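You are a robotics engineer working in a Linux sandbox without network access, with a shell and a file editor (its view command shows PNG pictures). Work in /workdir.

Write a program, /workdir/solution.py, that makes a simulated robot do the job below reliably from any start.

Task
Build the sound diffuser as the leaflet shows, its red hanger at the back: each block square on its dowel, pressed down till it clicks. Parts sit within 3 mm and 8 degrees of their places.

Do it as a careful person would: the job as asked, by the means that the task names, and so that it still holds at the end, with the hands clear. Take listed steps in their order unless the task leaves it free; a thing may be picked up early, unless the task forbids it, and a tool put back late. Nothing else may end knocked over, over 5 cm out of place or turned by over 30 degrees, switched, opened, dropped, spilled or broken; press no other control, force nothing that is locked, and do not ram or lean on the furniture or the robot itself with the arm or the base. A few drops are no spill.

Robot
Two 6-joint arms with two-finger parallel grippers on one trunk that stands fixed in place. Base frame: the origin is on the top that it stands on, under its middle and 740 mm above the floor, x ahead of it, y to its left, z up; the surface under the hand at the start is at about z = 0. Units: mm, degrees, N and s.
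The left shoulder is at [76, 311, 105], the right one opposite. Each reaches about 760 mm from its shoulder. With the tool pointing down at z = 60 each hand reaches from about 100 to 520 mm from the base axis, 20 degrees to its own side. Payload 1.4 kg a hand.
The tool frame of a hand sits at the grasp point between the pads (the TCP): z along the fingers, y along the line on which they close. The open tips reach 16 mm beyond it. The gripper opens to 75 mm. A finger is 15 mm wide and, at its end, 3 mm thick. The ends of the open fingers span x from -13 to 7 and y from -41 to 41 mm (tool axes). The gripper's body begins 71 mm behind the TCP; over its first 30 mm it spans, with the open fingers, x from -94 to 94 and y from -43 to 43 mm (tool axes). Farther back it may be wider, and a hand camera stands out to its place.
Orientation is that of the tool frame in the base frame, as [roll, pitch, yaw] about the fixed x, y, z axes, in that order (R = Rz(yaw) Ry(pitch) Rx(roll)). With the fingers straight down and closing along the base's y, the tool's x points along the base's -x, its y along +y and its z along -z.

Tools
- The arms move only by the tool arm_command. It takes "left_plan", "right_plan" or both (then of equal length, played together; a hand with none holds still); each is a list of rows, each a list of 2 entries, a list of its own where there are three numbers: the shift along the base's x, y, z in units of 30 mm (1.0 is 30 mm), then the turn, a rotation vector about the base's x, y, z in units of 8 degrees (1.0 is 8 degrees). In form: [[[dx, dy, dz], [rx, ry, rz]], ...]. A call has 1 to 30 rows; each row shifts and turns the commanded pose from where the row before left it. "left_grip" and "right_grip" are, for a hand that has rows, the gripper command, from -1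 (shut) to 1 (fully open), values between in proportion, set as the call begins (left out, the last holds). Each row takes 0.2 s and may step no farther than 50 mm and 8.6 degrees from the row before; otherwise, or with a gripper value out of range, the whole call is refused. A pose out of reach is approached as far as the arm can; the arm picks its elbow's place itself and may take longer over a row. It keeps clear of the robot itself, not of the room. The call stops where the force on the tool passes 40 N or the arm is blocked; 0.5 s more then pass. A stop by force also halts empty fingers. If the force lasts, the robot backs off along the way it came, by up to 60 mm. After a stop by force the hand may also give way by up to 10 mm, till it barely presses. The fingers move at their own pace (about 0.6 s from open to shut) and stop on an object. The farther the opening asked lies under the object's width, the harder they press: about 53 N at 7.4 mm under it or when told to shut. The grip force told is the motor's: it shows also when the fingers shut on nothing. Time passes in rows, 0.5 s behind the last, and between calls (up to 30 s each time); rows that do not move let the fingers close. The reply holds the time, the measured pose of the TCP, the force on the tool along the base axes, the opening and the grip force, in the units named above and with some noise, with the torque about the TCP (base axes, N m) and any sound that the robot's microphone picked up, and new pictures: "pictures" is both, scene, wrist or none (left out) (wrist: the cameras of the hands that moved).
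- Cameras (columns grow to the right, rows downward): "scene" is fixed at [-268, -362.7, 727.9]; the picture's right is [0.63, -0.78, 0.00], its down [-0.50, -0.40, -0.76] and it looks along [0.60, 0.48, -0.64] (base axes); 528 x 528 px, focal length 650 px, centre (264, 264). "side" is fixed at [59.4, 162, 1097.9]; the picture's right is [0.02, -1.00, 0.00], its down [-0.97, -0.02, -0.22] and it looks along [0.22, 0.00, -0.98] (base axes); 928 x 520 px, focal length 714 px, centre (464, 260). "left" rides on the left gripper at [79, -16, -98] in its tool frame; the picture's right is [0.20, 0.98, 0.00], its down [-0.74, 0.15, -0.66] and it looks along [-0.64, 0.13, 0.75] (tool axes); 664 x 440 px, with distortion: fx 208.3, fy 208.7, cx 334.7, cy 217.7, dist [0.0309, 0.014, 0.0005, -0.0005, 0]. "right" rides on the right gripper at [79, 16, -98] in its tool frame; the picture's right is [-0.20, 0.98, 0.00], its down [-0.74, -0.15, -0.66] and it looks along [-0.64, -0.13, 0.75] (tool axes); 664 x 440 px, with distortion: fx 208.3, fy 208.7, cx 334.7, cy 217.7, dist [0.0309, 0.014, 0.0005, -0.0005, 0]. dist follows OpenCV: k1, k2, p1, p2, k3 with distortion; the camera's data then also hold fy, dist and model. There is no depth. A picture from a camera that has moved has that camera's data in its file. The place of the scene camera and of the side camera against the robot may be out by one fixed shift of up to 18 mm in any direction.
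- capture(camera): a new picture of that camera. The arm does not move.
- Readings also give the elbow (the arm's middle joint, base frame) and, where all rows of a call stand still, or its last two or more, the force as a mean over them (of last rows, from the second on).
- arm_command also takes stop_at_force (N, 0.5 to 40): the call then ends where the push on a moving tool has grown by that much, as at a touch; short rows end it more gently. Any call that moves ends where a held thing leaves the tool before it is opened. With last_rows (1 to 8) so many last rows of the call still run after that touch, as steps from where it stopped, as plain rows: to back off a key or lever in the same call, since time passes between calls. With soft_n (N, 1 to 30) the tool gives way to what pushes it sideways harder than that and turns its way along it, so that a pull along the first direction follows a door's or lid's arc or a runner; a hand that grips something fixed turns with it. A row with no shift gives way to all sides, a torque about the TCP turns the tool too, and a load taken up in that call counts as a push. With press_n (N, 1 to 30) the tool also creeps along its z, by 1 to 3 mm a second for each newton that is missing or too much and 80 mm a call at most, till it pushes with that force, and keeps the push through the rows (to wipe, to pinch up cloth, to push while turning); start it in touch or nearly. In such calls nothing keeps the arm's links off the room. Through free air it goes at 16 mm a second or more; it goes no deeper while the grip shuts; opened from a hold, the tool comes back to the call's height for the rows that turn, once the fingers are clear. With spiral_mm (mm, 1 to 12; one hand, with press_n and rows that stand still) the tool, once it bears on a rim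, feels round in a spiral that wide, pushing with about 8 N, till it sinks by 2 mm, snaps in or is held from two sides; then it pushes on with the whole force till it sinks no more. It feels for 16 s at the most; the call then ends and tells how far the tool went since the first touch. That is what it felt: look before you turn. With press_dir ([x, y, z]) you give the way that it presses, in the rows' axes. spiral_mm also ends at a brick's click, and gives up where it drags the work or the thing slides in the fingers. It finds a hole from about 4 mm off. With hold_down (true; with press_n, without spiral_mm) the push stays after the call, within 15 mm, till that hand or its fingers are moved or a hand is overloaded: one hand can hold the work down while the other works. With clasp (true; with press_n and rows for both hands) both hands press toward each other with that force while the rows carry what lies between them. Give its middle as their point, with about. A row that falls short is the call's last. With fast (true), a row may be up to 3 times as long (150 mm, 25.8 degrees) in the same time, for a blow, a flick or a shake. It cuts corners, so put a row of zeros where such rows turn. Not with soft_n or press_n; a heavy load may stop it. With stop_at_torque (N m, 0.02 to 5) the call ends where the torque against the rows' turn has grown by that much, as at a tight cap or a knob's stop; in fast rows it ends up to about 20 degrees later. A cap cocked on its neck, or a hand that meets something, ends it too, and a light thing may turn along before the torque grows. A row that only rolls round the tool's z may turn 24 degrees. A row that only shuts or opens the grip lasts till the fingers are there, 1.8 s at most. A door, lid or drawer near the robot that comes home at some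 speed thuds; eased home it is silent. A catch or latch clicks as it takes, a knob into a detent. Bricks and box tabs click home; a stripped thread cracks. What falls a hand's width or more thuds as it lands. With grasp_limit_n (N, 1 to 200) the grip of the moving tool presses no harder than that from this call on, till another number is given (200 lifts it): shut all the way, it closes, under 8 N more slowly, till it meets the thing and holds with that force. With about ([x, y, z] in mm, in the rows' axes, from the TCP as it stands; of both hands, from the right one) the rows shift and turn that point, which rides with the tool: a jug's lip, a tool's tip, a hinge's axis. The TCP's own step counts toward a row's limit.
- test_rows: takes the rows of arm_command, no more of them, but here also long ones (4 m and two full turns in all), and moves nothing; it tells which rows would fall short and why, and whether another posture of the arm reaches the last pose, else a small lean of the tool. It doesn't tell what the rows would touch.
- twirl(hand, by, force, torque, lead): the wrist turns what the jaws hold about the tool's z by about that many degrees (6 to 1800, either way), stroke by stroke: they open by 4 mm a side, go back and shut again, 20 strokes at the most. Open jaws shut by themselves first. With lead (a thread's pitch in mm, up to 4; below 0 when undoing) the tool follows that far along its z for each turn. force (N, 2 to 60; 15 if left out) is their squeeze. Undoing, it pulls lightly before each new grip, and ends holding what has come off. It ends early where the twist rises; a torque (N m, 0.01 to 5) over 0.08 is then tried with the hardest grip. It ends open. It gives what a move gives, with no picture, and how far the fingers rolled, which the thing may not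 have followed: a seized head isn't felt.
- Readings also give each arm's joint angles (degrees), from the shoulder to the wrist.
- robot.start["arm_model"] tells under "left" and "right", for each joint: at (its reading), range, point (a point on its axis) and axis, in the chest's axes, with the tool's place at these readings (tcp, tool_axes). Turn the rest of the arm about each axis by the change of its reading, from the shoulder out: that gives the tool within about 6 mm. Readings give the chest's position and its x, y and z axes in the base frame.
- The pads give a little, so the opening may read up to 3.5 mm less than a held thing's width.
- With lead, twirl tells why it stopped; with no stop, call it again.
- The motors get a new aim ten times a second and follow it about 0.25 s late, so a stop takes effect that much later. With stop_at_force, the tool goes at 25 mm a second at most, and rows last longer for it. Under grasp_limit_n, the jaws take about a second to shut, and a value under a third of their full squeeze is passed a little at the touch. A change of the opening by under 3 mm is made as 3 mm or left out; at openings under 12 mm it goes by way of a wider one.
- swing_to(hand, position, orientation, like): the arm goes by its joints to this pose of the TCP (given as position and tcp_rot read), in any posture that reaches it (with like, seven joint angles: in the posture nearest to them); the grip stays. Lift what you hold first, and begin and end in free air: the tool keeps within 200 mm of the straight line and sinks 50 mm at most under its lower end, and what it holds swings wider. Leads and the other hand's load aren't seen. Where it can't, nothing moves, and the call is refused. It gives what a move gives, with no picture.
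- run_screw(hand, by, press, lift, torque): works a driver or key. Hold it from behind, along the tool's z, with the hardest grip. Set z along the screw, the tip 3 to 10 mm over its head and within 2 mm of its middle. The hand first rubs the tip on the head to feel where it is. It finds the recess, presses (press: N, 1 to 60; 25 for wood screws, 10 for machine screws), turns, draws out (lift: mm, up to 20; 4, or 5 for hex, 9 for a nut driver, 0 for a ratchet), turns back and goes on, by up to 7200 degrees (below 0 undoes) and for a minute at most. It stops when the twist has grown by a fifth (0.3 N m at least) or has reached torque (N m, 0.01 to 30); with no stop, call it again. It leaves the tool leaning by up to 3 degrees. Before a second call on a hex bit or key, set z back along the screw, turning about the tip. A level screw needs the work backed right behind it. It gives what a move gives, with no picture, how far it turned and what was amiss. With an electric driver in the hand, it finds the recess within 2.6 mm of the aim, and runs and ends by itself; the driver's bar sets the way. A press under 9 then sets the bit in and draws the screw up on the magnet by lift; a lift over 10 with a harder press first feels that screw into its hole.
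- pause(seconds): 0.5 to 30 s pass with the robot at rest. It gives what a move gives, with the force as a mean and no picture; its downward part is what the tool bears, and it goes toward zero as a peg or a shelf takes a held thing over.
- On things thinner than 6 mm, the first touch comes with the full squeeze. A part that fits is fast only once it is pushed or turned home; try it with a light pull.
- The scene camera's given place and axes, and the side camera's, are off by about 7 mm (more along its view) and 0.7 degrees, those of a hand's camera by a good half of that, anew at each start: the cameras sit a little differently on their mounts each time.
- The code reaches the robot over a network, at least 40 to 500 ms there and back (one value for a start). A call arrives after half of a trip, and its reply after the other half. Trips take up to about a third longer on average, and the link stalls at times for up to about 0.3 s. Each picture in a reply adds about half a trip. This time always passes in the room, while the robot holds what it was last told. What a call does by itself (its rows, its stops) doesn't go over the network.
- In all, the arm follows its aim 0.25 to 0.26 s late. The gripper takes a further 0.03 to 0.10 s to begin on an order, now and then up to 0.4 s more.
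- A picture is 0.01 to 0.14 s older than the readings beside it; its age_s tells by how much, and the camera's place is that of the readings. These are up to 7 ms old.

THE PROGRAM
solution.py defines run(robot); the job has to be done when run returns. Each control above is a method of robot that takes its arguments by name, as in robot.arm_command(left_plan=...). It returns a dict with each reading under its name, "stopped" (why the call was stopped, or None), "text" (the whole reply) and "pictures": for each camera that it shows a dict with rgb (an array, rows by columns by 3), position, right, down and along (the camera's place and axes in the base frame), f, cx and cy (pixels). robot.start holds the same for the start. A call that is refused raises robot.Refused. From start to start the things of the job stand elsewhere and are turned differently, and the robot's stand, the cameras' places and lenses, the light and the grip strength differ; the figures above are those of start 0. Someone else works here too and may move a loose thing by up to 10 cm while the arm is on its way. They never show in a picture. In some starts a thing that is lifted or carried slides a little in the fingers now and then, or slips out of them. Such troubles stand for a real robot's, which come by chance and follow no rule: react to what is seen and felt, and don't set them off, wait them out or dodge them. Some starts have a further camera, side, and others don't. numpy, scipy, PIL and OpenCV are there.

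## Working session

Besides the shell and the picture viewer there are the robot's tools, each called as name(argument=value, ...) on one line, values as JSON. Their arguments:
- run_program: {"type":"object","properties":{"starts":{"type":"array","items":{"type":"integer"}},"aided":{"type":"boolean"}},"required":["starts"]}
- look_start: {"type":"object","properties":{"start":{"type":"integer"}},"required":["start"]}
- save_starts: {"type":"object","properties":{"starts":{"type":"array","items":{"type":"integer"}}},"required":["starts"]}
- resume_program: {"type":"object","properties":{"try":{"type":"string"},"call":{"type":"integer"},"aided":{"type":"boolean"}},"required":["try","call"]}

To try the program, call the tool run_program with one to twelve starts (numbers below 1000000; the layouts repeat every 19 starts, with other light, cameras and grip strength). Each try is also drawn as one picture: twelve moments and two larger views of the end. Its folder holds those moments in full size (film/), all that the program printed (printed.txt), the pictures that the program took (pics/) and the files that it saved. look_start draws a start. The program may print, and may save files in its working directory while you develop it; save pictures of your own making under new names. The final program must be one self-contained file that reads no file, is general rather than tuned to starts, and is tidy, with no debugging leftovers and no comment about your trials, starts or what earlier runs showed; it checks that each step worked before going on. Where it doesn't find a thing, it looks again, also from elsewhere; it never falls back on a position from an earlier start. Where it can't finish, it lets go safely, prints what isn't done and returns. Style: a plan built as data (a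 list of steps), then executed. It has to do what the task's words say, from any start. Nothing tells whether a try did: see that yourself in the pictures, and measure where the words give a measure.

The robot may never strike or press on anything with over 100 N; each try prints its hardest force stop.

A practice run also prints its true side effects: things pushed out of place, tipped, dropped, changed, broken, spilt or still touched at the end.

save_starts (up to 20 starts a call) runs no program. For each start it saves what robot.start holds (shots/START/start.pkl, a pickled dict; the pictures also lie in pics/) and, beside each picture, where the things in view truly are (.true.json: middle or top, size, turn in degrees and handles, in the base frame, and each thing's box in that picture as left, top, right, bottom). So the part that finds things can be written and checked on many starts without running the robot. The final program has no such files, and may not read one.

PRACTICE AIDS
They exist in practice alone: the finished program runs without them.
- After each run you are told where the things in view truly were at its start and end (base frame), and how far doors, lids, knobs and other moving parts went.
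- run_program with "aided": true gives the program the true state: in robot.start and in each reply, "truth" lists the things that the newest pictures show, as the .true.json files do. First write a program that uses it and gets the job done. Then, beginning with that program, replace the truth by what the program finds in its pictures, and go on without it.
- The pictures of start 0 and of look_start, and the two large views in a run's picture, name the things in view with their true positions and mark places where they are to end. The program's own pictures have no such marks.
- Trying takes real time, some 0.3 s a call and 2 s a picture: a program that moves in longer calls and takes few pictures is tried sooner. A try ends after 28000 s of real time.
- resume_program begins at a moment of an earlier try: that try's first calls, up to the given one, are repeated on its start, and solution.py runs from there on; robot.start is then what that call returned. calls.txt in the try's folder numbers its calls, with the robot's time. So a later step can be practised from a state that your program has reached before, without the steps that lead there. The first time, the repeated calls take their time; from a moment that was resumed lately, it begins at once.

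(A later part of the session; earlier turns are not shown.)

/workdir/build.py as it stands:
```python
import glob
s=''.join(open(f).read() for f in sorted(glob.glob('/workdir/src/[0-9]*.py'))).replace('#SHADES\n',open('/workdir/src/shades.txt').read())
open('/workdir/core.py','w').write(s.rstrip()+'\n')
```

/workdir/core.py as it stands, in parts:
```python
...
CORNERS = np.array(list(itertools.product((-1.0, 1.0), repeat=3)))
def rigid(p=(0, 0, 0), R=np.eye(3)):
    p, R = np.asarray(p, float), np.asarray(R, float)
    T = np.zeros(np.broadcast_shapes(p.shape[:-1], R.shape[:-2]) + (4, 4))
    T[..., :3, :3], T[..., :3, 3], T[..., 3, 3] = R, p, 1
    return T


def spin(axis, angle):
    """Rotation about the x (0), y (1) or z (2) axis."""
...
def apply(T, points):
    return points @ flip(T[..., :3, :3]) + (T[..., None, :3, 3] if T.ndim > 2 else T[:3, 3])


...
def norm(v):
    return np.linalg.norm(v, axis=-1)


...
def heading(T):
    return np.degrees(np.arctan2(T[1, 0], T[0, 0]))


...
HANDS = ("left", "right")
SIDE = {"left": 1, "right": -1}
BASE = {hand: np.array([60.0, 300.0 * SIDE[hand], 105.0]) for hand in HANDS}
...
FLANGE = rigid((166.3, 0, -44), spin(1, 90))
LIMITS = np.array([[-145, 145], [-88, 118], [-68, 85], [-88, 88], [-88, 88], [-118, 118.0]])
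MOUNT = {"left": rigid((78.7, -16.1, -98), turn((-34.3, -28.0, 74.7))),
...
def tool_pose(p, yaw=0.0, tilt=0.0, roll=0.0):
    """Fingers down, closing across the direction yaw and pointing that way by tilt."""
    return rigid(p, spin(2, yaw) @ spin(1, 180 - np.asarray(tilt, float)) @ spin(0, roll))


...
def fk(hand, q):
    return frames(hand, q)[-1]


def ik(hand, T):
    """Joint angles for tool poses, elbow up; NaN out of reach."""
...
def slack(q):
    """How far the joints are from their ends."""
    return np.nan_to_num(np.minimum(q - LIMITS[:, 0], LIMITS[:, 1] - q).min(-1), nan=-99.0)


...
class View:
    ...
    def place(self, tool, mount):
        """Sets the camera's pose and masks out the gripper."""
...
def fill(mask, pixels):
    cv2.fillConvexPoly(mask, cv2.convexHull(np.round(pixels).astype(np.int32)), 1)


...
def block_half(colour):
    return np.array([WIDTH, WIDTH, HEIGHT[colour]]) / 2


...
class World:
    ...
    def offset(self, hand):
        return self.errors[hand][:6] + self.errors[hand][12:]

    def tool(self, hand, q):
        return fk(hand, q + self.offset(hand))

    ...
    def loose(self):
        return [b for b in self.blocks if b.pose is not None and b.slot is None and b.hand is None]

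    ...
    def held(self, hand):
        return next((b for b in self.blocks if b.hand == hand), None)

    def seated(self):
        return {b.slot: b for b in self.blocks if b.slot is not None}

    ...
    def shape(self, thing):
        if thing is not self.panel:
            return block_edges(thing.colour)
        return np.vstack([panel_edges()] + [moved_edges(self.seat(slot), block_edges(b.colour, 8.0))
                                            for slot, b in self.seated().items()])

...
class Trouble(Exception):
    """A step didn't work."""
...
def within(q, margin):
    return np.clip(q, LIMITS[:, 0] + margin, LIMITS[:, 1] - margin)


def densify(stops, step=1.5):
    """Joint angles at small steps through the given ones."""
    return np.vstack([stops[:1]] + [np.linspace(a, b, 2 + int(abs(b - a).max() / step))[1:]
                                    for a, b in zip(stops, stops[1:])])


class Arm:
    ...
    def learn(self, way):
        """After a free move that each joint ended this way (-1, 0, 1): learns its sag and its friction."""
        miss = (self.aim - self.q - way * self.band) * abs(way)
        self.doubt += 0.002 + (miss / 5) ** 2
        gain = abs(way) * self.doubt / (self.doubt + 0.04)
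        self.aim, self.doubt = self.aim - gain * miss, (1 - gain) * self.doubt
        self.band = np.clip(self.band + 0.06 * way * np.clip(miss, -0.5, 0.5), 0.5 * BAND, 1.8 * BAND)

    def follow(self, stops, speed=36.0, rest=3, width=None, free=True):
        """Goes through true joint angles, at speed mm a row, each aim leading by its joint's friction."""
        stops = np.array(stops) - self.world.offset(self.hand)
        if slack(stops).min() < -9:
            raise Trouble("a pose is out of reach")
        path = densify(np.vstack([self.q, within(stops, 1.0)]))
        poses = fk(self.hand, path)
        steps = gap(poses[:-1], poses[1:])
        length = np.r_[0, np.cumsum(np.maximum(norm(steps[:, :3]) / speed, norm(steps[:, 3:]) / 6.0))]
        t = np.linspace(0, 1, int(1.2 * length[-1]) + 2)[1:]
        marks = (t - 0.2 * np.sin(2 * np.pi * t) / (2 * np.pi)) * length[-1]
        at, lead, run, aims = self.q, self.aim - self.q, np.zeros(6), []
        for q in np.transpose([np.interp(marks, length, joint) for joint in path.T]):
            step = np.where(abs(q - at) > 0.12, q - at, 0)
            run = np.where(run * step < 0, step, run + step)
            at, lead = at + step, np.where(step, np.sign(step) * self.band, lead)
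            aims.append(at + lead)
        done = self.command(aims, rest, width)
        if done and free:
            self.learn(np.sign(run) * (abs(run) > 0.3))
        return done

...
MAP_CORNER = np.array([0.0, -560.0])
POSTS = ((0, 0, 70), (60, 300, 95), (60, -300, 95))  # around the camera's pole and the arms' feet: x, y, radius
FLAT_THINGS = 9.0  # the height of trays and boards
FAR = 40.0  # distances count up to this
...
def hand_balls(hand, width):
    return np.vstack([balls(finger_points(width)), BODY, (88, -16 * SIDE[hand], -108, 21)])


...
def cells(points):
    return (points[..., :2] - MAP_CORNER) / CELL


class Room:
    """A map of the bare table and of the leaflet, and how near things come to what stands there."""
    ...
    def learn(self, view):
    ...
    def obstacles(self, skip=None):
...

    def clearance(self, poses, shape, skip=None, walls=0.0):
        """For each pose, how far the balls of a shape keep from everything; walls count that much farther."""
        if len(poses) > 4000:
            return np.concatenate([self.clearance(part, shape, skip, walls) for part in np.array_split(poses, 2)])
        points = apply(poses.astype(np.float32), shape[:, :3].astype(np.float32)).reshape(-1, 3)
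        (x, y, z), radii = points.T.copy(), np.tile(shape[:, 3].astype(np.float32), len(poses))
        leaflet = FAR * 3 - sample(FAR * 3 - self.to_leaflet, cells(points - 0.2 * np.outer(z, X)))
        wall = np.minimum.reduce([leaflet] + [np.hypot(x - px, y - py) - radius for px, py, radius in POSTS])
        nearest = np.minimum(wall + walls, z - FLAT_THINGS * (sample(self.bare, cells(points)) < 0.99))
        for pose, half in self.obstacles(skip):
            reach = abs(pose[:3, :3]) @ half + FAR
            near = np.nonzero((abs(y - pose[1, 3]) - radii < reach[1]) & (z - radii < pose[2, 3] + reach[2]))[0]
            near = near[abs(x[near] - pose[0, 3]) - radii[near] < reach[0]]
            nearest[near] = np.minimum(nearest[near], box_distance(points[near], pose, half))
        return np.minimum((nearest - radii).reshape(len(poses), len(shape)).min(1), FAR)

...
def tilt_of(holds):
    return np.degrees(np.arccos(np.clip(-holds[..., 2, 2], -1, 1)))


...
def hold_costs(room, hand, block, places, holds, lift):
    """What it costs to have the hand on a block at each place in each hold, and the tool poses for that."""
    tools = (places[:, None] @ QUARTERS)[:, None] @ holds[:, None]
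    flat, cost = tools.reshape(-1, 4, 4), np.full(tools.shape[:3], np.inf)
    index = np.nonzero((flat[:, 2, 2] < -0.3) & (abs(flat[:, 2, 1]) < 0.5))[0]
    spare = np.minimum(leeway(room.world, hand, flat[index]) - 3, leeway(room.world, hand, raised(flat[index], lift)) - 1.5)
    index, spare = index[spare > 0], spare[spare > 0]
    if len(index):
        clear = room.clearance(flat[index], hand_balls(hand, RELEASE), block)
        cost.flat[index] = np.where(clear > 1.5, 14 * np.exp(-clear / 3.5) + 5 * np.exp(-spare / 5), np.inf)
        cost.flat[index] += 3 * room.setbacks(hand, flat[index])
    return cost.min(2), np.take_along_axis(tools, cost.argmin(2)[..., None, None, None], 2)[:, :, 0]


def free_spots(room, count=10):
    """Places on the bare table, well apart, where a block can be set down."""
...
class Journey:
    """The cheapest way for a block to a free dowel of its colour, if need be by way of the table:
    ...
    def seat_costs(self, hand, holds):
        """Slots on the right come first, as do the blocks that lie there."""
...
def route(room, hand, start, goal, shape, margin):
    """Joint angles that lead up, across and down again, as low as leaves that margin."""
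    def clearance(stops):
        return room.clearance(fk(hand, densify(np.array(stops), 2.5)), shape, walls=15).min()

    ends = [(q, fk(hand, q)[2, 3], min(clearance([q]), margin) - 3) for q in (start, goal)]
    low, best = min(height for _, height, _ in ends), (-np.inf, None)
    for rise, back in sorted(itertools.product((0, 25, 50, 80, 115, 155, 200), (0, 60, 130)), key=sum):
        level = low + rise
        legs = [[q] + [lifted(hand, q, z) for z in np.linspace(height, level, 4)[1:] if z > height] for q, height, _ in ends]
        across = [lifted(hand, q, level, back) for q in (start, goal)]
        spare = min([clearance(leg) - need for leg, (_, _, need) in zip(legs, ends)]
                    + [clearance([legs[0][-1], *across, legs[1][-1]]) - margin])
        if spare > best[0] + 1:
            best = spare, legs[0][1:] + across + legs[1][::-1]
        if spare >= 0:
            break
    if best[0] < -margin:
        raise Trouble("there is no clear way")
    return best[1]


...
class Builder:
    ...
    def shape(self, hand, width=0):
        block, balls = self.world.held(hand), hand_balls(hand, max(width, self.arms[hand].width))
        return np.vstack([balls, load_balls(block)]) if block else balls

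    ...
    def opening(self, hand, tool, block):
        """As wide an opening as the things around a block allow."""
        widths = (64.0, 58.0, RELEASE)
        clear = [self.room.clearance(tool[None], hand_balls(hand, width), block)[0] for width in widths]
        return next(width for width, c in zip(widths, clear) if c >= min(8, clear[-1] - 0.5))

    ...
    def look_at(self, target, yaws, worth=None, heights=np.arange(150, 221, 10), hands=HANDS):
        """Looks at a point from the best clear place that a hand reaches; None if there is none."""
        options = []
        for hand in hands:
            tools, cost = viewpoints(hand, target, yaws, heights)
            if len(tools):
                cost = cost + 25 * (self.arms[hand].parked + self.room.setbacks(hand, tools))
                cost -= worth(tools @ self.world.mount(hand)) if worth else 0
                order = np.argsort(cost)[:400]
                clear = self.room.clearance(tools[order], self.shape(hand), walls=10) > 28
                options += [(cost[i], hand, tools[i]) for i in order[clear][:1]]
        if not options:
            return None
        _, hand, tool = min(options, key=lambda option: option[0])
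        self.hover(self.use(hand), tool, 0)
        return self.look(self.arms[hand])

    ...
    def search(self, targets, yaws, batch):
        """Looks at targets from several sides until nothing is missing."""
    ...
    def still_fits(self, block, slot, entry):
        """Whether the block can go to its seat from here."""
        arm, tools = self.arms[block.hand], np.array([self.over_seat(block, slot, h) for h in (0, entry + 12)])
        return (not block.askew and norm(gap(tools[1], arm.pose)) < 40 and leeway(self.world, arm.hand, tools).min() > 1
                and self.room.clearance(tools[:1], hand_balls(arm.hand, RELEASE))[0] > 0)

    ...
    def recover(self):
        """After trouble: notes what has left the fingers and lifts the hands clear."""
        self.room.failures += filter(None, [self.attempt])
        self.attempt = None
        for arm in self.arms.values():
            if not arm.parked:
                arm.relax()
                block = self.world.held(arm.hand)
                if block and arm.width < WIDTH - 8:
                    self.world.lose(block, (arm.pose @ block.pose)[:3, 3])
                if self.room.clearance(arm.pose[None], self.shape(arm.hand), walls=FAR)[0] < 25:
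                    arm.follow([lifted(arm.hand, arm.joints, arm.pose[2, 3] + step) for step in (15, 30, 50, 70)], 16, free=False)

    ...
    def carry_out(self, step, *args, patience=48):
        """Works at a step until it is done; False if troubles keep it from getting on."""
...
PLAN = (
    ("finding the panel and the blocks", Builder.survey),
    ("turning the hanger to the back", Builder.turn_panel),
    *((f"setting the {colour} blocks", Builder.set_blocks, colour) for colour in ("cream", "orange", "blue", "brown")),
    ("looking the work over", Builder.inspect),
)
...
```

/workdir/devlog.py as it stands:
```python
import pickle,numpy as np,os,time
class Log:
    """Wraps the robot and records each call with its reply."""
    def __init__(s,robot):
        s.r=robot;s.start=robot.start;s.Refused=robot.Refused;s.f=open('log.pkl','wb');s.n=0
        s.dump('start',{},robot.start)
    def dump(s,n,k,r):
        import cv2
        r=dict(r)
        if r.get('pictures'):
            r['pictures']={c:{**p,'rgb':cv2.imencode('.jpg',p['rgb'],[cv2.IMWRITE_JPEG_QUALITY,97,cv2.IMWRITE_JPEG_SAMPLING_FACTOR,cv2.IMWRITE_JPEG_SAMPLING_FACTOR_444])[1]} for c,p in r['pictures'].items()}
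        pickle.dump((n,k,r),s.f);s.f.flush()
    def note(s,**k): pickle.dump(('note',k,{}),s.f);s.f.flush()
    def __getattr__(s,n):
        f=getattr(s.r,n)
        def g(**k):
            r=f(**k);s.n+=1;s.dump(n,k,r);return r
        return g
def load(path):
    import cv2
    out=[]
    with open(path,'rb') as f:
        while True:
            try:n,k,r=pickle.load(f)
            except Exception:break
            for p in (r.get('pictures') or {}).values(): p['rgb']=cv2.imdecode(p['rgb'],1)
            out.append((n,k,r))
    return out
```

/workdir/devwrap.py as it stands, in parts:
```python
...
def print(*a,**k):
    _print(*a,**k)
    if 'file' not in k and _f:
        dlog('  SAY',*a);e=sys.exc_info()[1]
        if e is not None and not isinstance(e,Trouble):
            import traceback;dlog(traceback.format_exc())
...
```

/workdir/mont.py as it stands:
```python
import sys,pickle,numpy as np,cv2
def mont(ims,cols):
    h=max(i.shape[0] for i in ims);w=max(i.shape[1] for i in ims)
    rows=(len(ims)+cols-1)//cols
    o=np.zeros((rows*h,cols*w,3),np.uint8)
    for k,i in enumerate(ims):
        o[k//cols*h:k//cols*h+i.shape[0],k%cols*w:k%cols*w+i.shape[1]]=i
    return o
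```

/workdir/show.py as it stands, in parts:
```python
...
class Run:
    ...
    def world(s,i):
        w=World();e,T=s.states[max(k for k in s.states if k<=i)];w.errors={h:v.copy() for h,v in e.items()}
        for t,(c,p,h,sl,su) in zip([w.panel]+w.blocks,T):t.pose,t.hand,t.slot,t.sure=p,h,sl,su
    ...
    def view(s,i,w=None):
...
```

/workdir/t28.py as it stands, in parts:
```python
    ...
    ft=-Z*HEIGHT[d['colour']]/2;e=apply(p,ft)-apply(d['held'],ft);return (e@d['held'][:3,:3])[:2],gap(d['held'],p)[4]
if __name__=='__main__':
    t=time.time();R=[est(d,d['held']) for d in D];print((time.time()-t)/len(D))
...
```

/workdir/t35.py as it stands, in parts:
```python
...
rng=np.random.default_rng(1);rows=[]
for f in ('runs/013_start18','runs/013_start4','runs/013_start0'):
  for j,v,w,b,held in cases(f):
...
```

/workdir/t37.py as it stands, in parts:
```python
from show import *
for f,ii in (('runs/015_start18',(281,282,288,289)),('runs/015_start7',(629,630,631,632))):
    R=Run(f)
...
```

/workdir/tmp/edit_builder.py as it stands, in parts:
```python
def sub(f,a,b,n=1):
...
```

View /workdir/start0/pics/000_side.png

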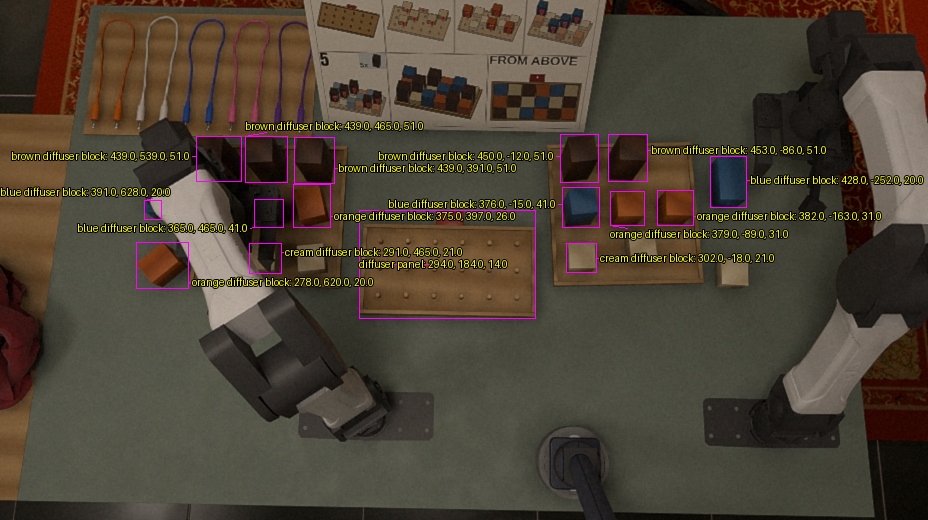

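```bash
cd /workdir && export OMP_NUM_THREADS=1 && cat > t33.py <<'E'
from show import *
import re
D=pickle.load(open('runs/014_start0/exp.pkl','rb'))
D.append((rigid((154.6,429.1,76.8),Rotation.from_euler('xyz',(178.6,-40.8,-18.9),degrees=True).as_matrix()),'meet short by 0.1'))
D.append((fk('left',np.array([-110.8,-9.6,52.4,68.2,38.6,61.9])),'meet short by 4'))
B=BASE['left'];rows=[]
for T,t in D:
    q=ik('left',T);b=hand_balls('left',64);P=apply(T,b[:,:3])
    rows.append([('meet' in t),(norm((P-B)[:,:2])-b[:,3]).min(),(norm(P[:,:2])-b[:,3]).min(),norm((T[:3,3]-B)[:2]),*q,float((re.search(r'short by ([\d.]+)',t) or [0,0])[1])])
A=np.array(rows);bad=A[:,0]>0
np.set_printoptions(precision=0)
for j3 in (50,45,40,35):
    for c in (55,65,75,85):
        ok=(A[:,1]>c)&(A[:,2]>75)&(A[:,6]<j3);print(j3,c,(ok&bad).sum(),(ok&~bad).sum(),end=' | ')
    print()
print(A[bad&(A[:,1]>50)&(A[:,2]>60)&(A[:,6]<52)][:,1:])
E
python3 t33.py
cat > replay.py <<'E'
from show import *
import os
def state(f,i):
    """world and room of a run at call i"""
    R=Run(f);w=R.world(i);room=Room(w);name='tmp/room_'+f.split('/')[1]+f'_{i}.pkl'
    if os.path.exists(name):room.table,room.paper,room.bare,room.to_leaflet=pickle.load(open(name,'rb'))
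    else:
        caps=[j for j,c in enumerate(R.calls[:i+1]) if c[0]=='capture']
        for j in caps[:16]+caps[16:][-12:]:room.learn(R.view(j,R.world(max(j,min(R.states)))))
        pickle.dump((room.table,room.paper,room.bare,room.to_leaflet),open(name,'wb'))
    return R,w,room
def draw(room,s=2):
    im=np.dstack([room.bare*90+40]*3).astype('u1');im[room.to_leaflet<=0]=(255,255,255)
    im=cv2.resize(im,None,fx=s,fy=s,interpolation=0)
    for pose,half in room.obstacles():
        cv2.polylines(im,[cv2.convexHull(np.round(cells(apply(pose,CORNERS*half))*s).astype(np.int32))],True,(0,200,255))
    for p in free_spots(room):cv2.circle(im,tuple(np.round(cells(p)*s).astype(int)),4,(0,255,0),-1)
    return np.ascontiguousarray(im.transpose(1,0,2)[::-1,::-1])
E
cat > t38.py <<'E'
from replay import *
ims=[]
for f,i in (('runs/015_start18',676),('runs/015_start2',635),('runs/015_start1',50)):
    R,w,room=state(f,i);ims.append(draw(room));print(f,w.panel.pose[:3,3],heading(w.panel.pose))
    if 'start1' ==f[-6:]:continue
    for b in w.loose():
        J=Journey(room,b);print(b.colour,b.pose[:3,3],b.pose[2,2].round(),J.slots,{h:J.onward[h].min() for h in HANDS},[hold_costs(room,h,b,b.pose[None],J.holds,30)[0].min() for h in HANDS])
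cv2.imwrite('tmp/a.png',mont(ims,2))
E
python3 t38.py
```

```text
50 55 3 179 | 50 65 3 169 | 50 75 2 160 | 50 85 2 152 | 
45 55 0 151 | 45 65 0 145 | 45 75 0 141 | 45 85 0 138 | 
40 55 0 135 | 40 65 0 130 | 40 75 0 127 | 40 85 0 124 | 
35 55 0 94 | 35 65 0 94 | 35 75 0 93 | 35 85 0 91 | 
[[ 121.   60.  183. -135.    8.   44.   63.   30.   47.  186.]
 [  75.  369.  163.  124.  -20.   49.   80.  -39.  -60.  100.]
 [  51.  337.  114.   42.  -40.   52.   69.  -12.   53.    8.]
 [ 350.   68.  488.  -90.   48.  -50.   75.   -1.    4.   35.]
 [  99.   92.  163.  -58.  -17.   48.   65.  -14.  -67.   38.]
 [  91.  395.  160.  102.   -5.   49.   71.  -33.  -51.    0.]]
runs/015_start18 [312.5 175.3  -0.1] -90.45306510233395
brown [445.7 546.2  50.8] 1.0 [(1, 1), (2, 0)] {'left': np.float64(2.671860317293927), 'right': np.float64(inf)} [np.float64(0.00019396399245987), np.float64(inf)]
runs/015_start2 [252.3 180.4   0.5] -90.19454674825377
brown [391.  635.4  19.6] -0.0 [(1, 1), (2, 0)] {'left': np.float64(inf), 'right': np.float64(inf)} [np.float64(1.8382627548291008), np.float64(inf)]
runs/015_start1 [246.6 220.9   0. ] -145.04630346501568
```

View /workdir/tmp/a.png

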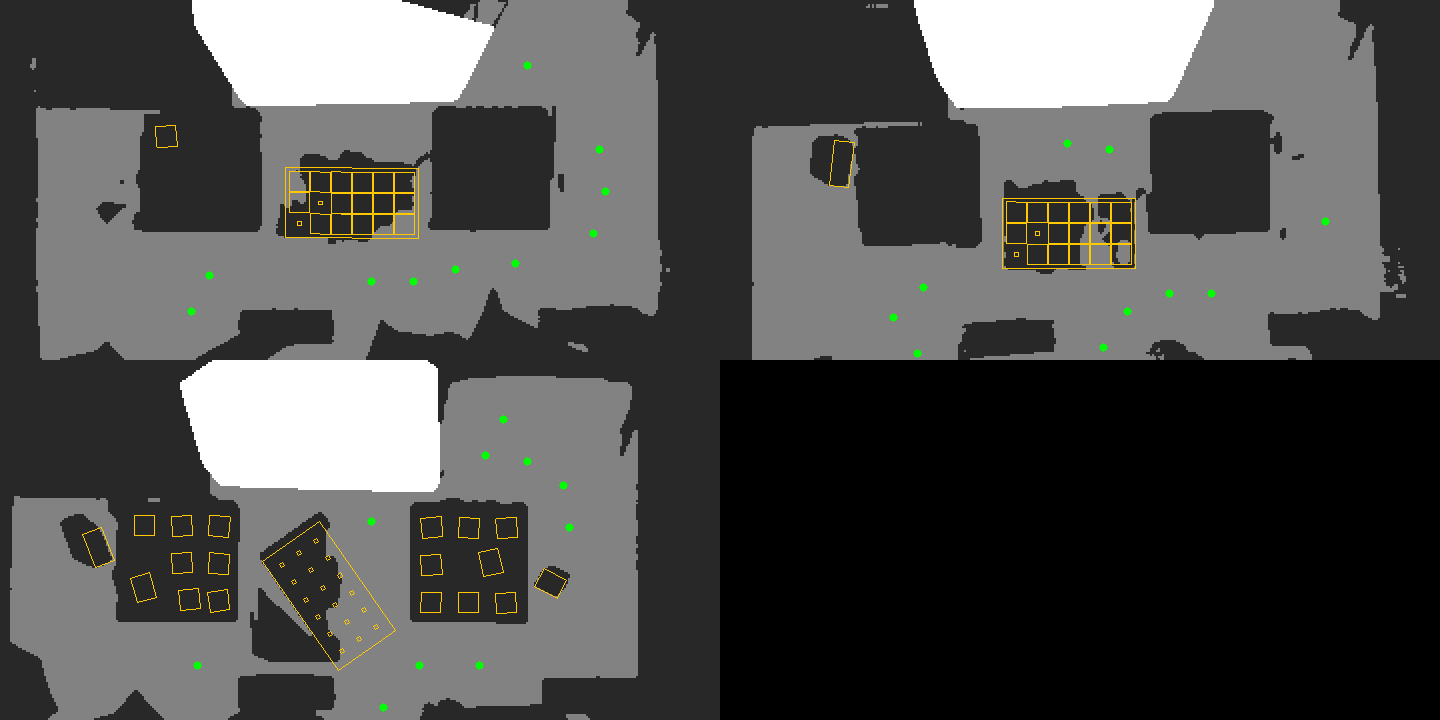

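```bash
cd /workdir && export OMP_NUM_THREADS=1 && cat > t39.py <<'E'
from dv import *
for z in (20,60,110,200):
  for yaw,tilt in ((0,0),(0,12),(0,25),(0,45),(45,12),(90,12),(90,45),(90,-42),(0,-15)):
    r=np.arange(100,640,2.);T=tool_pose(np.c_[60+r,300+0*r,z+0*r],yaw+0*r,tilt+0*r);q=ik('left',T);ok=slack(q)>3
    b=hand_balls('left',52);d=(norm(apply(T,b[:,:3])[...,:2]-(60,300))-b[:,3]).min(1)
    f=lambda m:(int(r[m].min()),int(r[m].max())) if m.any() else None
    print((z,yaw,tilt),f(ok&(d>62)),f(ok&(d>62)&(q[:,2]<43)),end=' | ')
  print()
import json
for s in range(19):
    j=json.load(open(glob.glob(f'shots/{s}/pics/*scene*.true.json')[0]));j=j if isinstance(j,list) else j.get('things',j)
    p=next(t for t in j if 'panel' in t['name']);c=np.array(p.get('centre',p.get('middle')));y=p.get('yaw',p.get('turn'));c=c-14*spin(2,y)[:,1]
    print(s,c[:2].round(),y,'r',norm(c[:2]-(60,300)).round(),end=' | ')
E
python3 t39.py
```

```text
(20, 0, 0) (170, 462) (188, 462) | (20, 0, 12) (190, 514) (236, 514) | (20, 0, 25) (208, 572) (296, 572) | (20, 0, 45) (244, 638) (394, 638) | (20, 45, 12) (114, 512) (232, 512) | (20, 90, 12) (120, 502) (228, 502) | (20, 90, 45) (264, 472) (264, 472) | (20, 90, -42) (114, 470) (186, 470) | (20, 0, -15) (140, 372) (140, 372) | 
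(60, 0, 0) (170, 436) (170, 436) | (60, 0, 12) (190, 500) (198, 500) | (60, 0, 25) (208, 558) (260, 558) | (60, 0, 45) (244, 638) (370, 638) | (60, 45, 12) (114, 498) (194, 498) | (60, 90, 12) (120, 478) (188, 478) | (60, 90, 45) (264, 436) (264, 436) | (60, 90, -42) (114, 444) (164, 444) | (60, 0, -15) (140, 334) (140, 334) | 
(110, 0, 0) (170, 388) (170, 388) | (110, 0, 12) (190, 472) (190, 472) | (110, 0, 25) (208, 534) (208, 534) | (110, 0, 45) (244, 628) (320, 628) | (110, 45, 12) (114, 462) (114, 462) | (110, 90, 12) (120, 426) (120, 426) | (110, 90, 45) (264, 324) (264, 324) | (110, 90, -42) (142, 382) (142, 382) | (110, 0, -15) (140, 240) (140, 240) | 
(200, 0, 0) None None | (200, 0, 12) (190, 348) (190, 348) | (200, 0, 25) (208, 472) (208, 472) | (200, 0, 45) (244, 578) (244, 578) | (200, 45, 12) None None | (200, 90, 12) None None | (200, 90, 45) None None | (200, 90, -42) None None | (200, 0, -15) None None | 
0 [280. 184.] -90.0 r 249.0 | 1 [266. 294.] -179.0 r 206.0 | 2 [296. 220.] -179.0 r 249.0 | 3 [281. 224.] 164.0 r 233.0 | 4 [268. 127.] -172.0 r 271.0 | 5 [347. 209.] 154.0 r 301.0 | 6 [343.  39.] 14.0 r 385.0 | 7 [295. 177.] 30.0 r 265.0 | 8 [226. 139.] -97.0 r 232.0 | 9 [297.  79.] -76.0 r 325.0 | 10 [278.  57.] -1.0 r 326.0 | 11 [326. 246.] 11.0 r 271.0 | 12 [339. 165.] 37.0 r 310.0 | 13 [311. 247.] -19.0 r 257.0 | 14 [306. 120.] 173.0 r 305.0 | 15 [267.  69.] -24.0 r 310.0 | 16 [299. 173.] -4.0 r 271.0 | 17 [327. 144.] -162.0 r 309.0 | 18 [303. 168.] -30.0 r 277.0 | 
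```

```bash
cd /workdir && export OMP_NUM_THREADS=1 && python3 - <<'E'
exec(open('/workdir/tmp/edit_builder.py').read())
import re
g,p,w,k,a,r,pl,b=('src/1_geometry.py','src/2_pictures.py','src/3_world.py','src/4_blocks.py','src/5_arm.py','src/6_room.py','src/7_plan.py','src/8_builder.py')
sub(g,"[[-145, 145], [-88, 118], [-68, 85]","[[-96, 96], [-88, 118], [-68, 85]")
sub(r,"POSTS = ((0, 0, 70), (60, 300, 95), (60, -300, 95))  # around the camera's pole and the arms' feet: x, y, radius",
"POSTS = ((0, 0, 80), (60, 300, 60), (60, -300, 105))  # the camera's pole, the left arm's foot, the other arm: x, y, radius")
sub(r,"def clearance(self, poses, shape,","def clearance(self, hand, poses, shape,")
sub(r,"self.clearance(part, shape,","self.clearance(hand, part, shape,")
sub(r,"np.hypot(x - px, y - py) - radius","np.hypot(x - px, y - py * SIDE[hand]) - radius")
sub(pl,"room.clearance(","room.clearance(hand, ",0)
s=open(b).read()
s=s.replace("self.room.clearance(tool[None], hand_balls(hand","self.room.clearance(hand, tool[None], hand_balls(hand")
s=s.replace("self.room.clearance(tools[order]","self.room.clearance(hand, tools[order]")
s=s.replace("self.room.clearance(tools[:1]","self.room.clearance(arm.hand, tools[:1]")
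s=s.replace("self.room.clearance(arm.pose[None], self.shape(arm.hand), walls=FAR)","self.room.clearance(arm.hand, arm.pose[None], self.shape(arm.hand), walls=999)")
open(b,'w').write(s)
sub(pl,"""    for rise, back in sorted(itertools.product((0, 25, 50, 80, 115, 155, 200), (0, 60, 130)), key=sum):""",
"""    for rise, back in sorted(itertools.product((0, 25, 50, 80, 115, 155, 200), (0, 60, -60, 130)), key=norm):""")
E
grep -n "clearance(" src/*.py | cut -c1-170
cat > sim.py <<'E'
"""kinematic planner test: true arms, no pictures"""
from replay import *
import core,collections
RUNS={0:'015_start0',1:'015_start1',2:'015_start2',3:'015_start3',7:'015_start7',18:'015_start18',4:'013_start4'}
def first(s):
    name=f'tmp/first{s}.pkl'
    if not os.path.exists(name):
        f='runs/'+RUNS[s];R=Run(f);i=min(R.states);R,w,room=state(f,i);room.table[:]=room.paper[:]=0
        for j in [j for j,c in enumerate(R.calls[:i]) if c[0]=='capture']:room.learn(R.view(j,w))
        pickle.dump((R.calls[0][2],R.states[i],(room.table,room.paper,room.bare,room.to_leaflet)),open(name,'wb'))
    return pickle.load(open(name,'rb'))
class Fake:
    Refused=KeyError
class SimArm(Arm):
    def command(s,aims=(),rest=2,width=None):
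        if width is not None:s.width=width or (49.4 if s.B.turning else 39.2)
        return True
    def follow(s,stops,speed=36.,rest=3,width=None,free=True):
        stops=np.array(stops)-s.world.offset(s.hand)
        if slack(stops).min()<-9:raise Trouble('a pose is out of reach')
        P=fk(s.hand,densify(np.vstack([s.q,within(stops,1.)])))[:,:3,3];b=s.world.held(s.hand)
        if b:s.B.len+=norm(np.diff(P,axis=0)).sum();s.B.top.append(P[:,2].max())
        s.q=within(stops,1.)[-1];return s.command(width=width)
    def thread(s,*a):return True
    def press(s,*a):s.clicked=True;return True
class Sim(Builder):
    turning=False
    def __init__(s,start,mod=None,verbose=False):
        st,(e,T),maps=first(start);rb=Fake();rb.start=st;Builder.__init__(s,rb);w=s.world;s.verbose=verbose
        w.errors={h:v.copy() for h,v in e.items()}
        for t,(c,p,h,sl,su) in zip([w.panel]+w.blocks,T):t.pose,t.sure=p,6
        s.room.table,s.room.paper,s.room.bare,s.room.to_leaflet=[m.copy() for m in maps]
        s.arms={h:SimArm(rb,w,h) for h in HANDS};s.len=0;s.top=[];s.n=collections.Counter()
        for a in s.arms.values():a.B=s;a.q=ik(a.hand,tool_pose((250,475*SIDE[a.hand],175),35*SIDE[a.hand],10))-w.offset(a.hand);a.parked=True
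        w.agreement=lambda *a:(0,0)
        if mod:mod(s)
    def clear(s,pose,half):
        m=np.zeros(s.room.bare.shape,'u1');fill(m,cells(apply(pose,CORNERS*(half+14))));s.room.bare[m>0]=1
    def look(s,arm,sought=()):return None
    def turn_panel(s):
        s.turning=True;old=s.world.panel.pose
        r=Builder.turn_panel(s);s.turning=False
        if old is not s.world.panel.pose:s.n['turn']+=1;s.clear(old@rigid((0,14,0)),np.array([126,77,0]))
        return r
    def say(s,*a):
        if s.verbose:print('   ',*a)
    def pick(s,b,hand,tool):
        p=b.pose;s.say('pick',b.colour,p[:3,3].round(),'_|'[int(p[2,2]>.7)],hand,ik(hand,tool).round());r=Builder.pick(s,b,hand,tool);s.n['pick']+=1
        if p[2,3]-abs(p[2,:3])@block_half(b.colour)<2:s.clear(p,block_half(b.colour)-6)
        return r
    def put_down(s,b,place):
        r=Builder.put_down(s,b,place);s.n['put']+=1;s.say('  put',place[:3,3].round(),'_|'[int(place[2,2]>.7)],s.arms[s.attempt[0]].q.round());return r
    def insert(s,b,slot):s.say('  insert',slot);return Builder.insert(s,b,slot)
    def search_all(s):pass
def play(start,**k):
    t=time.time();S=Sim(start,**k);ok=True
    for name,step,*args in PLAN[1:-1]:
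        if not S.carry_out(getattr(Sim,step.__name__),*args,patience=9):ok=False;break
    P=S.world.panel.pose
    print('start',start,'ok' if ok else 'FAIL',len(S.world.seated()),dict(S.n),'carry m',round(S.len/1000,1),'top',np.percentile(S.top or [0],[90,100]).round(),'panel',P[:2,3].round(),round(heading(P)),'t',round(time.time()-t),flush=True)
    return S
if __name__=='__main__':
    v='-v' in sys.argv
    for s in [int(a) for a in sys.argv[1:] if a!='-v'] or RUNS:play(s,verbose=v)
E
(timeout 280 python3 sim.py 0 1 2 3 > tmp/s1.txt 2>&1 &  timeout 280 python3 sim.py 7 18 4 > tmp/s2.txt 2>&1; wait); cat tmp/s1.txt tmp/s2.txt
```

```text
src/6_room.py:77:    def clearance(self, hand, poses, shape, skip=None, walls=0.0):
src/6_room.py:80:            return np.concatenate([self.clearance(hand, part, shape, skip, walls) for part in np.array_split(poses, 2)])
src/7_plan.py:38:        clear = room.clearance(hand, flat[index], hand_balls(hand, RELEASE), block)
src/7_plan.py:153:    def clearance(stops):
src/7_plan.py:154:        return room.clearance(hand, fk(hand, densify(np.array(stops), 2.5)), shape, walls=15).min()
src/7_plan.py:156:    ends = [(q, fk(hand, q)[2, 3], min(clearance([q]), margin) - 3) for q in (start, goal)]
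src/7_plan.py:162:        spare = min([clearance(leg) - need for leg, (_, _, need) in zip(legs, ends)]
src/7_plan.py:163:                    + [clearance([legs[0][-1], *across, legs[1][-1]]) - margin])
src/7_plan.py:189:        clear = room.clearance(hand, tools, hand_balls(hand, 66), world.panel) - 5
src/8_builder.py:75:        clear = [self.room.clearance(hand, tool[None], hand_balls(hand, width), block)[0] for width in widths]
src/8_builder.py:109:                clear = self.room.clearance(hand, tools[order], self.shape(hand), walls=10) > 28
src/8_builder.py:179:                or self.room.clearance(hand, tool[None], hand_balls(hand, RELEASE), block)[0] < 0):
src/8_builder.py:244:                and self.room.clearance(arm.hand, tools[:1], hand_balls(arm.hand, RELEASE))[0] > 0)
src/8_builder.py:340:                if self.room.clearance(arm.hand, arm.pose[None], self.shape(arm.hand), walls=999)[0] < 25:
set_blocks: no brown block can be picked up
set_blocks: no brown block can be picked up
set_blocks: no brown block can be picked up
start 0 FAIL 17 {'pick': 24, 'put': 7} carry m 13.6 top [176. 303.] panel [279. 183.] -91 t 42
set_blocks: no brown block can be picked up
set_blocks: no brown block can be picked up
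set_blocks: no brown block can be picked up
start 1 FAIL 17 {'turn': 1, 'pick': 24, 'put': 7} carry m 12.6 top [179. 268.] panel [261. 221.] -90 t 34
set_blocks: no brown block can be picked up
set_blocks: no brown block can be picked up
set_blocks: no brown block can be picked up
start 2 FAIL 17 {'turn': 1, 'pick': 19, 'put': 2} carry m 10.3 top [181. 318.] panel [254. 193.] -90 t 25
start 3 ok 18 {'turn': 1, 'pick': 25, 'put': 7} carry m 13.5 top [179. 290.] panel [309. 206.] -90 t 30
start 7 ok 18 {'turn': 2, 'pick': 31, 'put': 13} carry m 17.0 top [180. 254.] panel [293. 190.] -90 t 47
set_blocks: no brown block can be picked up
set_blocks: no brown block can be picked up
set_blocks: no brown block can be picked up
start 18 FAIL 17 {'turn': 1, 'pick': 23, 'put': 6} carry m 12.6 top [168. 261.] panel [293. 189.] -90 t 39
start 4 ok 18 {'turn': 1, 'pick': 24, 'put': 6} carry m 13.2 top [180. 253.] panel [348.  99.] -90 t 30
```

```bash
cd /workdir && export OMP_NUM_THREADS=1 && cat > t40.py <<'E'
from sim import *
S=play(18,verbose=True);w,room=S.world,S.room
for b in w.loose():
    J=Journey(room,b);print(b.colour,b.pose[:3,3],b.pose[2,2].round(),J.slots,{h:J.onward[h].min() for h in HANDS})
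    c=hold_costs(room,'left',b,b.pose[None],J.holds,30)[0][0];t=tilt_of(J.holds)*np.sign(-J.holds[:,2,0])
    print('pick tilts',sorted(set(t[np.isfinite(c)].round())),'seat tilts',sorted(set(t[np.isfinite(J.onward['left'])].round())))
    P0=w.panel.pose.copy()
    for x in (250,270,290,310,330,350):
        for y in (100,140,180,220,260):
            w.panel.pose=P0.copy();w.panel.pose[:2,3]=x,y;J.slots=[(2,0)];room.to_leaflet[:]=999
            c=J.seat_costs('left',J.holds)[0];print((x,y),c.min().round(1),end=' ')
        print()
E
python3 t40.py
```

```text
    pick cream [ 301. -177.   21.] | right [ 27.   1.  32.  51.  13. -67.]
      insert (0, 5)
    pick cream [309. -94.  21.] | left [-60.  39. -19.  57.  16. -52.]
      insert (1, 4)
    pick cream [319. -34.  22.] | left [-57.  22.   9.  37.  22. -45.]
      insert (1, 2)
    pick cream [297. 395.  21.] | left [21. -0. 34. 46. -3. 14.]
      insert (0, 1)
    pick cream [296. 469.  21.] | left [36.  3. 31. 43. -8. 34.]
      insert (2, 1)
    pick orange [ 356. -267.   19.] _ right [-19.  33.  12.  69.  32.  51.]
      put [156. 124.  25.] | [ 63.  21.   9.  42.  48. -65.]
    pick orange [ 376. -101.   31.] | right [ 35.  13.  19.  37. -14.  32.]
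      insert (2, 5)
    pick orange [156. 124.  25.] | left [-62. -18.  48.  45.   4. -16.]
      insert (0, 3)
    pick orange [372. 395.  32.] | left [16. 13. 15. 52. -3. 19.]
      insert (2, 3)
    pick orange [276. 623.  19.] _ left [ 64.   3.  44.   2. -20.  22.]
      put [ 96. 496.  25.] | [ 29. -11.  55.  63.  42.  67.]
    pick orange [ 96. 496.  25.] | left [ 75. -19.  49.  50.  17. -58.]
      insert (1, 0)
    pick blue [ 471. -250.   18.] _ right [  7.  38. -16.  62.  -1.   5.]
      put [ 192. -152.   20.] _ [ 47. -12.  38.  61.   1.   0.]
    pick blue [ 192. -152.   20.] _ left [-61.  34.  -4.  44. -43.  68.]
      put [168. 544.  35.] | [31.  6. 35. 64. 42. 69.]
    pick blue [374. -28.  42.] | left [-48.  35. -19.  61.  15. -52.]
      insert (0, 4)
    pick blue [372. 470.  41.] | left [ 33.   3.  28.  32. -14.  25.]
      insert (1, 3)
    pick blue [168. 544.  35.] | left [66. -4. 32. 47. -5. 21.]
      insert (0, 0)
    pick blue [385. 621.  19.] _ left [ 46.  38. -16.  58. -12.  51.]
      put [ 192. -152.   20.] _ [-74.  38. -24.  63.   0.  -7.]
    pick blue [ 192. -152.   20.] _ right [ 2. -2. 54. 52. 32. 65.]
      put [180. -32.  35.] | [ 42. -16.  46.  35.  52. -60.]
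    pick blue [180. -32.  35.] | left [-71.   2.  31.  28.   2.  -3.]
      insert (2, 2)
    pick brown [ 450. -101.   50.] | right [ 21.  29. -12.  59.  27. -62.]
      insert (1, 5)
    pick brown [448. -27.  52.] | left [-36.  40. -29.  57. -21.  41.]
      insert (2, 4)
    pick brown [445. 396.  51.] | left [  9.  23.  -5.  65.  24. -74.]
      insert (0, 2)
    pick brown [446. 470.  51.] | left [ 26.  15.   8.  38. -11.  19.]
      insert (1, 1)
set_blocks: no brown block can be picked up
set_blocks: no brown block can be picked up
set_blocks: no brown block can be picked up
start 18 FAIL 17 {'turn': 1, 'pick': 23, 'put': 6} carry m 12.6 top [168. 261.] panel [293. 189.] -90 t 35
brown [446.3 545.5  50.5] 1.0 [(2, 0)] {'left': np.float64(inf), 'right': np.float64(inf)}
pick tilts [np.float64(-70.0), np.float64(-65.0), np.float64(-60.0), np.float64(-55.0), np.float64(-50.0), np.float64(-45.0), np.float64(-40.0), np.float64(-35.0), np.float64(-30.0), np.float64(-25.0), np.float64(-20.0), np.float64(-15.0), np.float64(-10.0), np.float64(-5.0), np.float64(0.0), np.float64(5.0), np.float64(10.0), np.float64(15.0), np.float64(20.0), np.float64(25.0), np.float64(30.0), np.float64(35.0), np.float64(40.0), np.float64(45.0), np.float64(50.0), np.float64(55.0), np.float64(60.0), np.float64(65.0), np.float64(70.0)] seat tilts []
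(250, 100) 4.5 (250, 140) inf (250, 180) inf (250, 220) inf (250, 260) inf 
(270, 100) 3.8 (270, 140) 8.4 (270, 180) inf (270, 220) inf (270, 260) inf 
(290, 100) 3.5 (290, 140) 3.8 (290, 180) inf (290, 220) inf (290, 260) 7.4 
(310, 100) 3.3 (310, 140) 6.2 (310, 180) 4.4 (310, 220) 6.1 (310, 260) 3.5 
(330, 100) 3.2 (330, 140) 6.1 (330, 180) 3.8 (330, 220) 3.1 (330, 260) 3.1 
(350, 100) 3.1 (350, 140) 6.1 (350, 180) 3.1 (350, 220) 3.1 (350, 260) 3.1 
```

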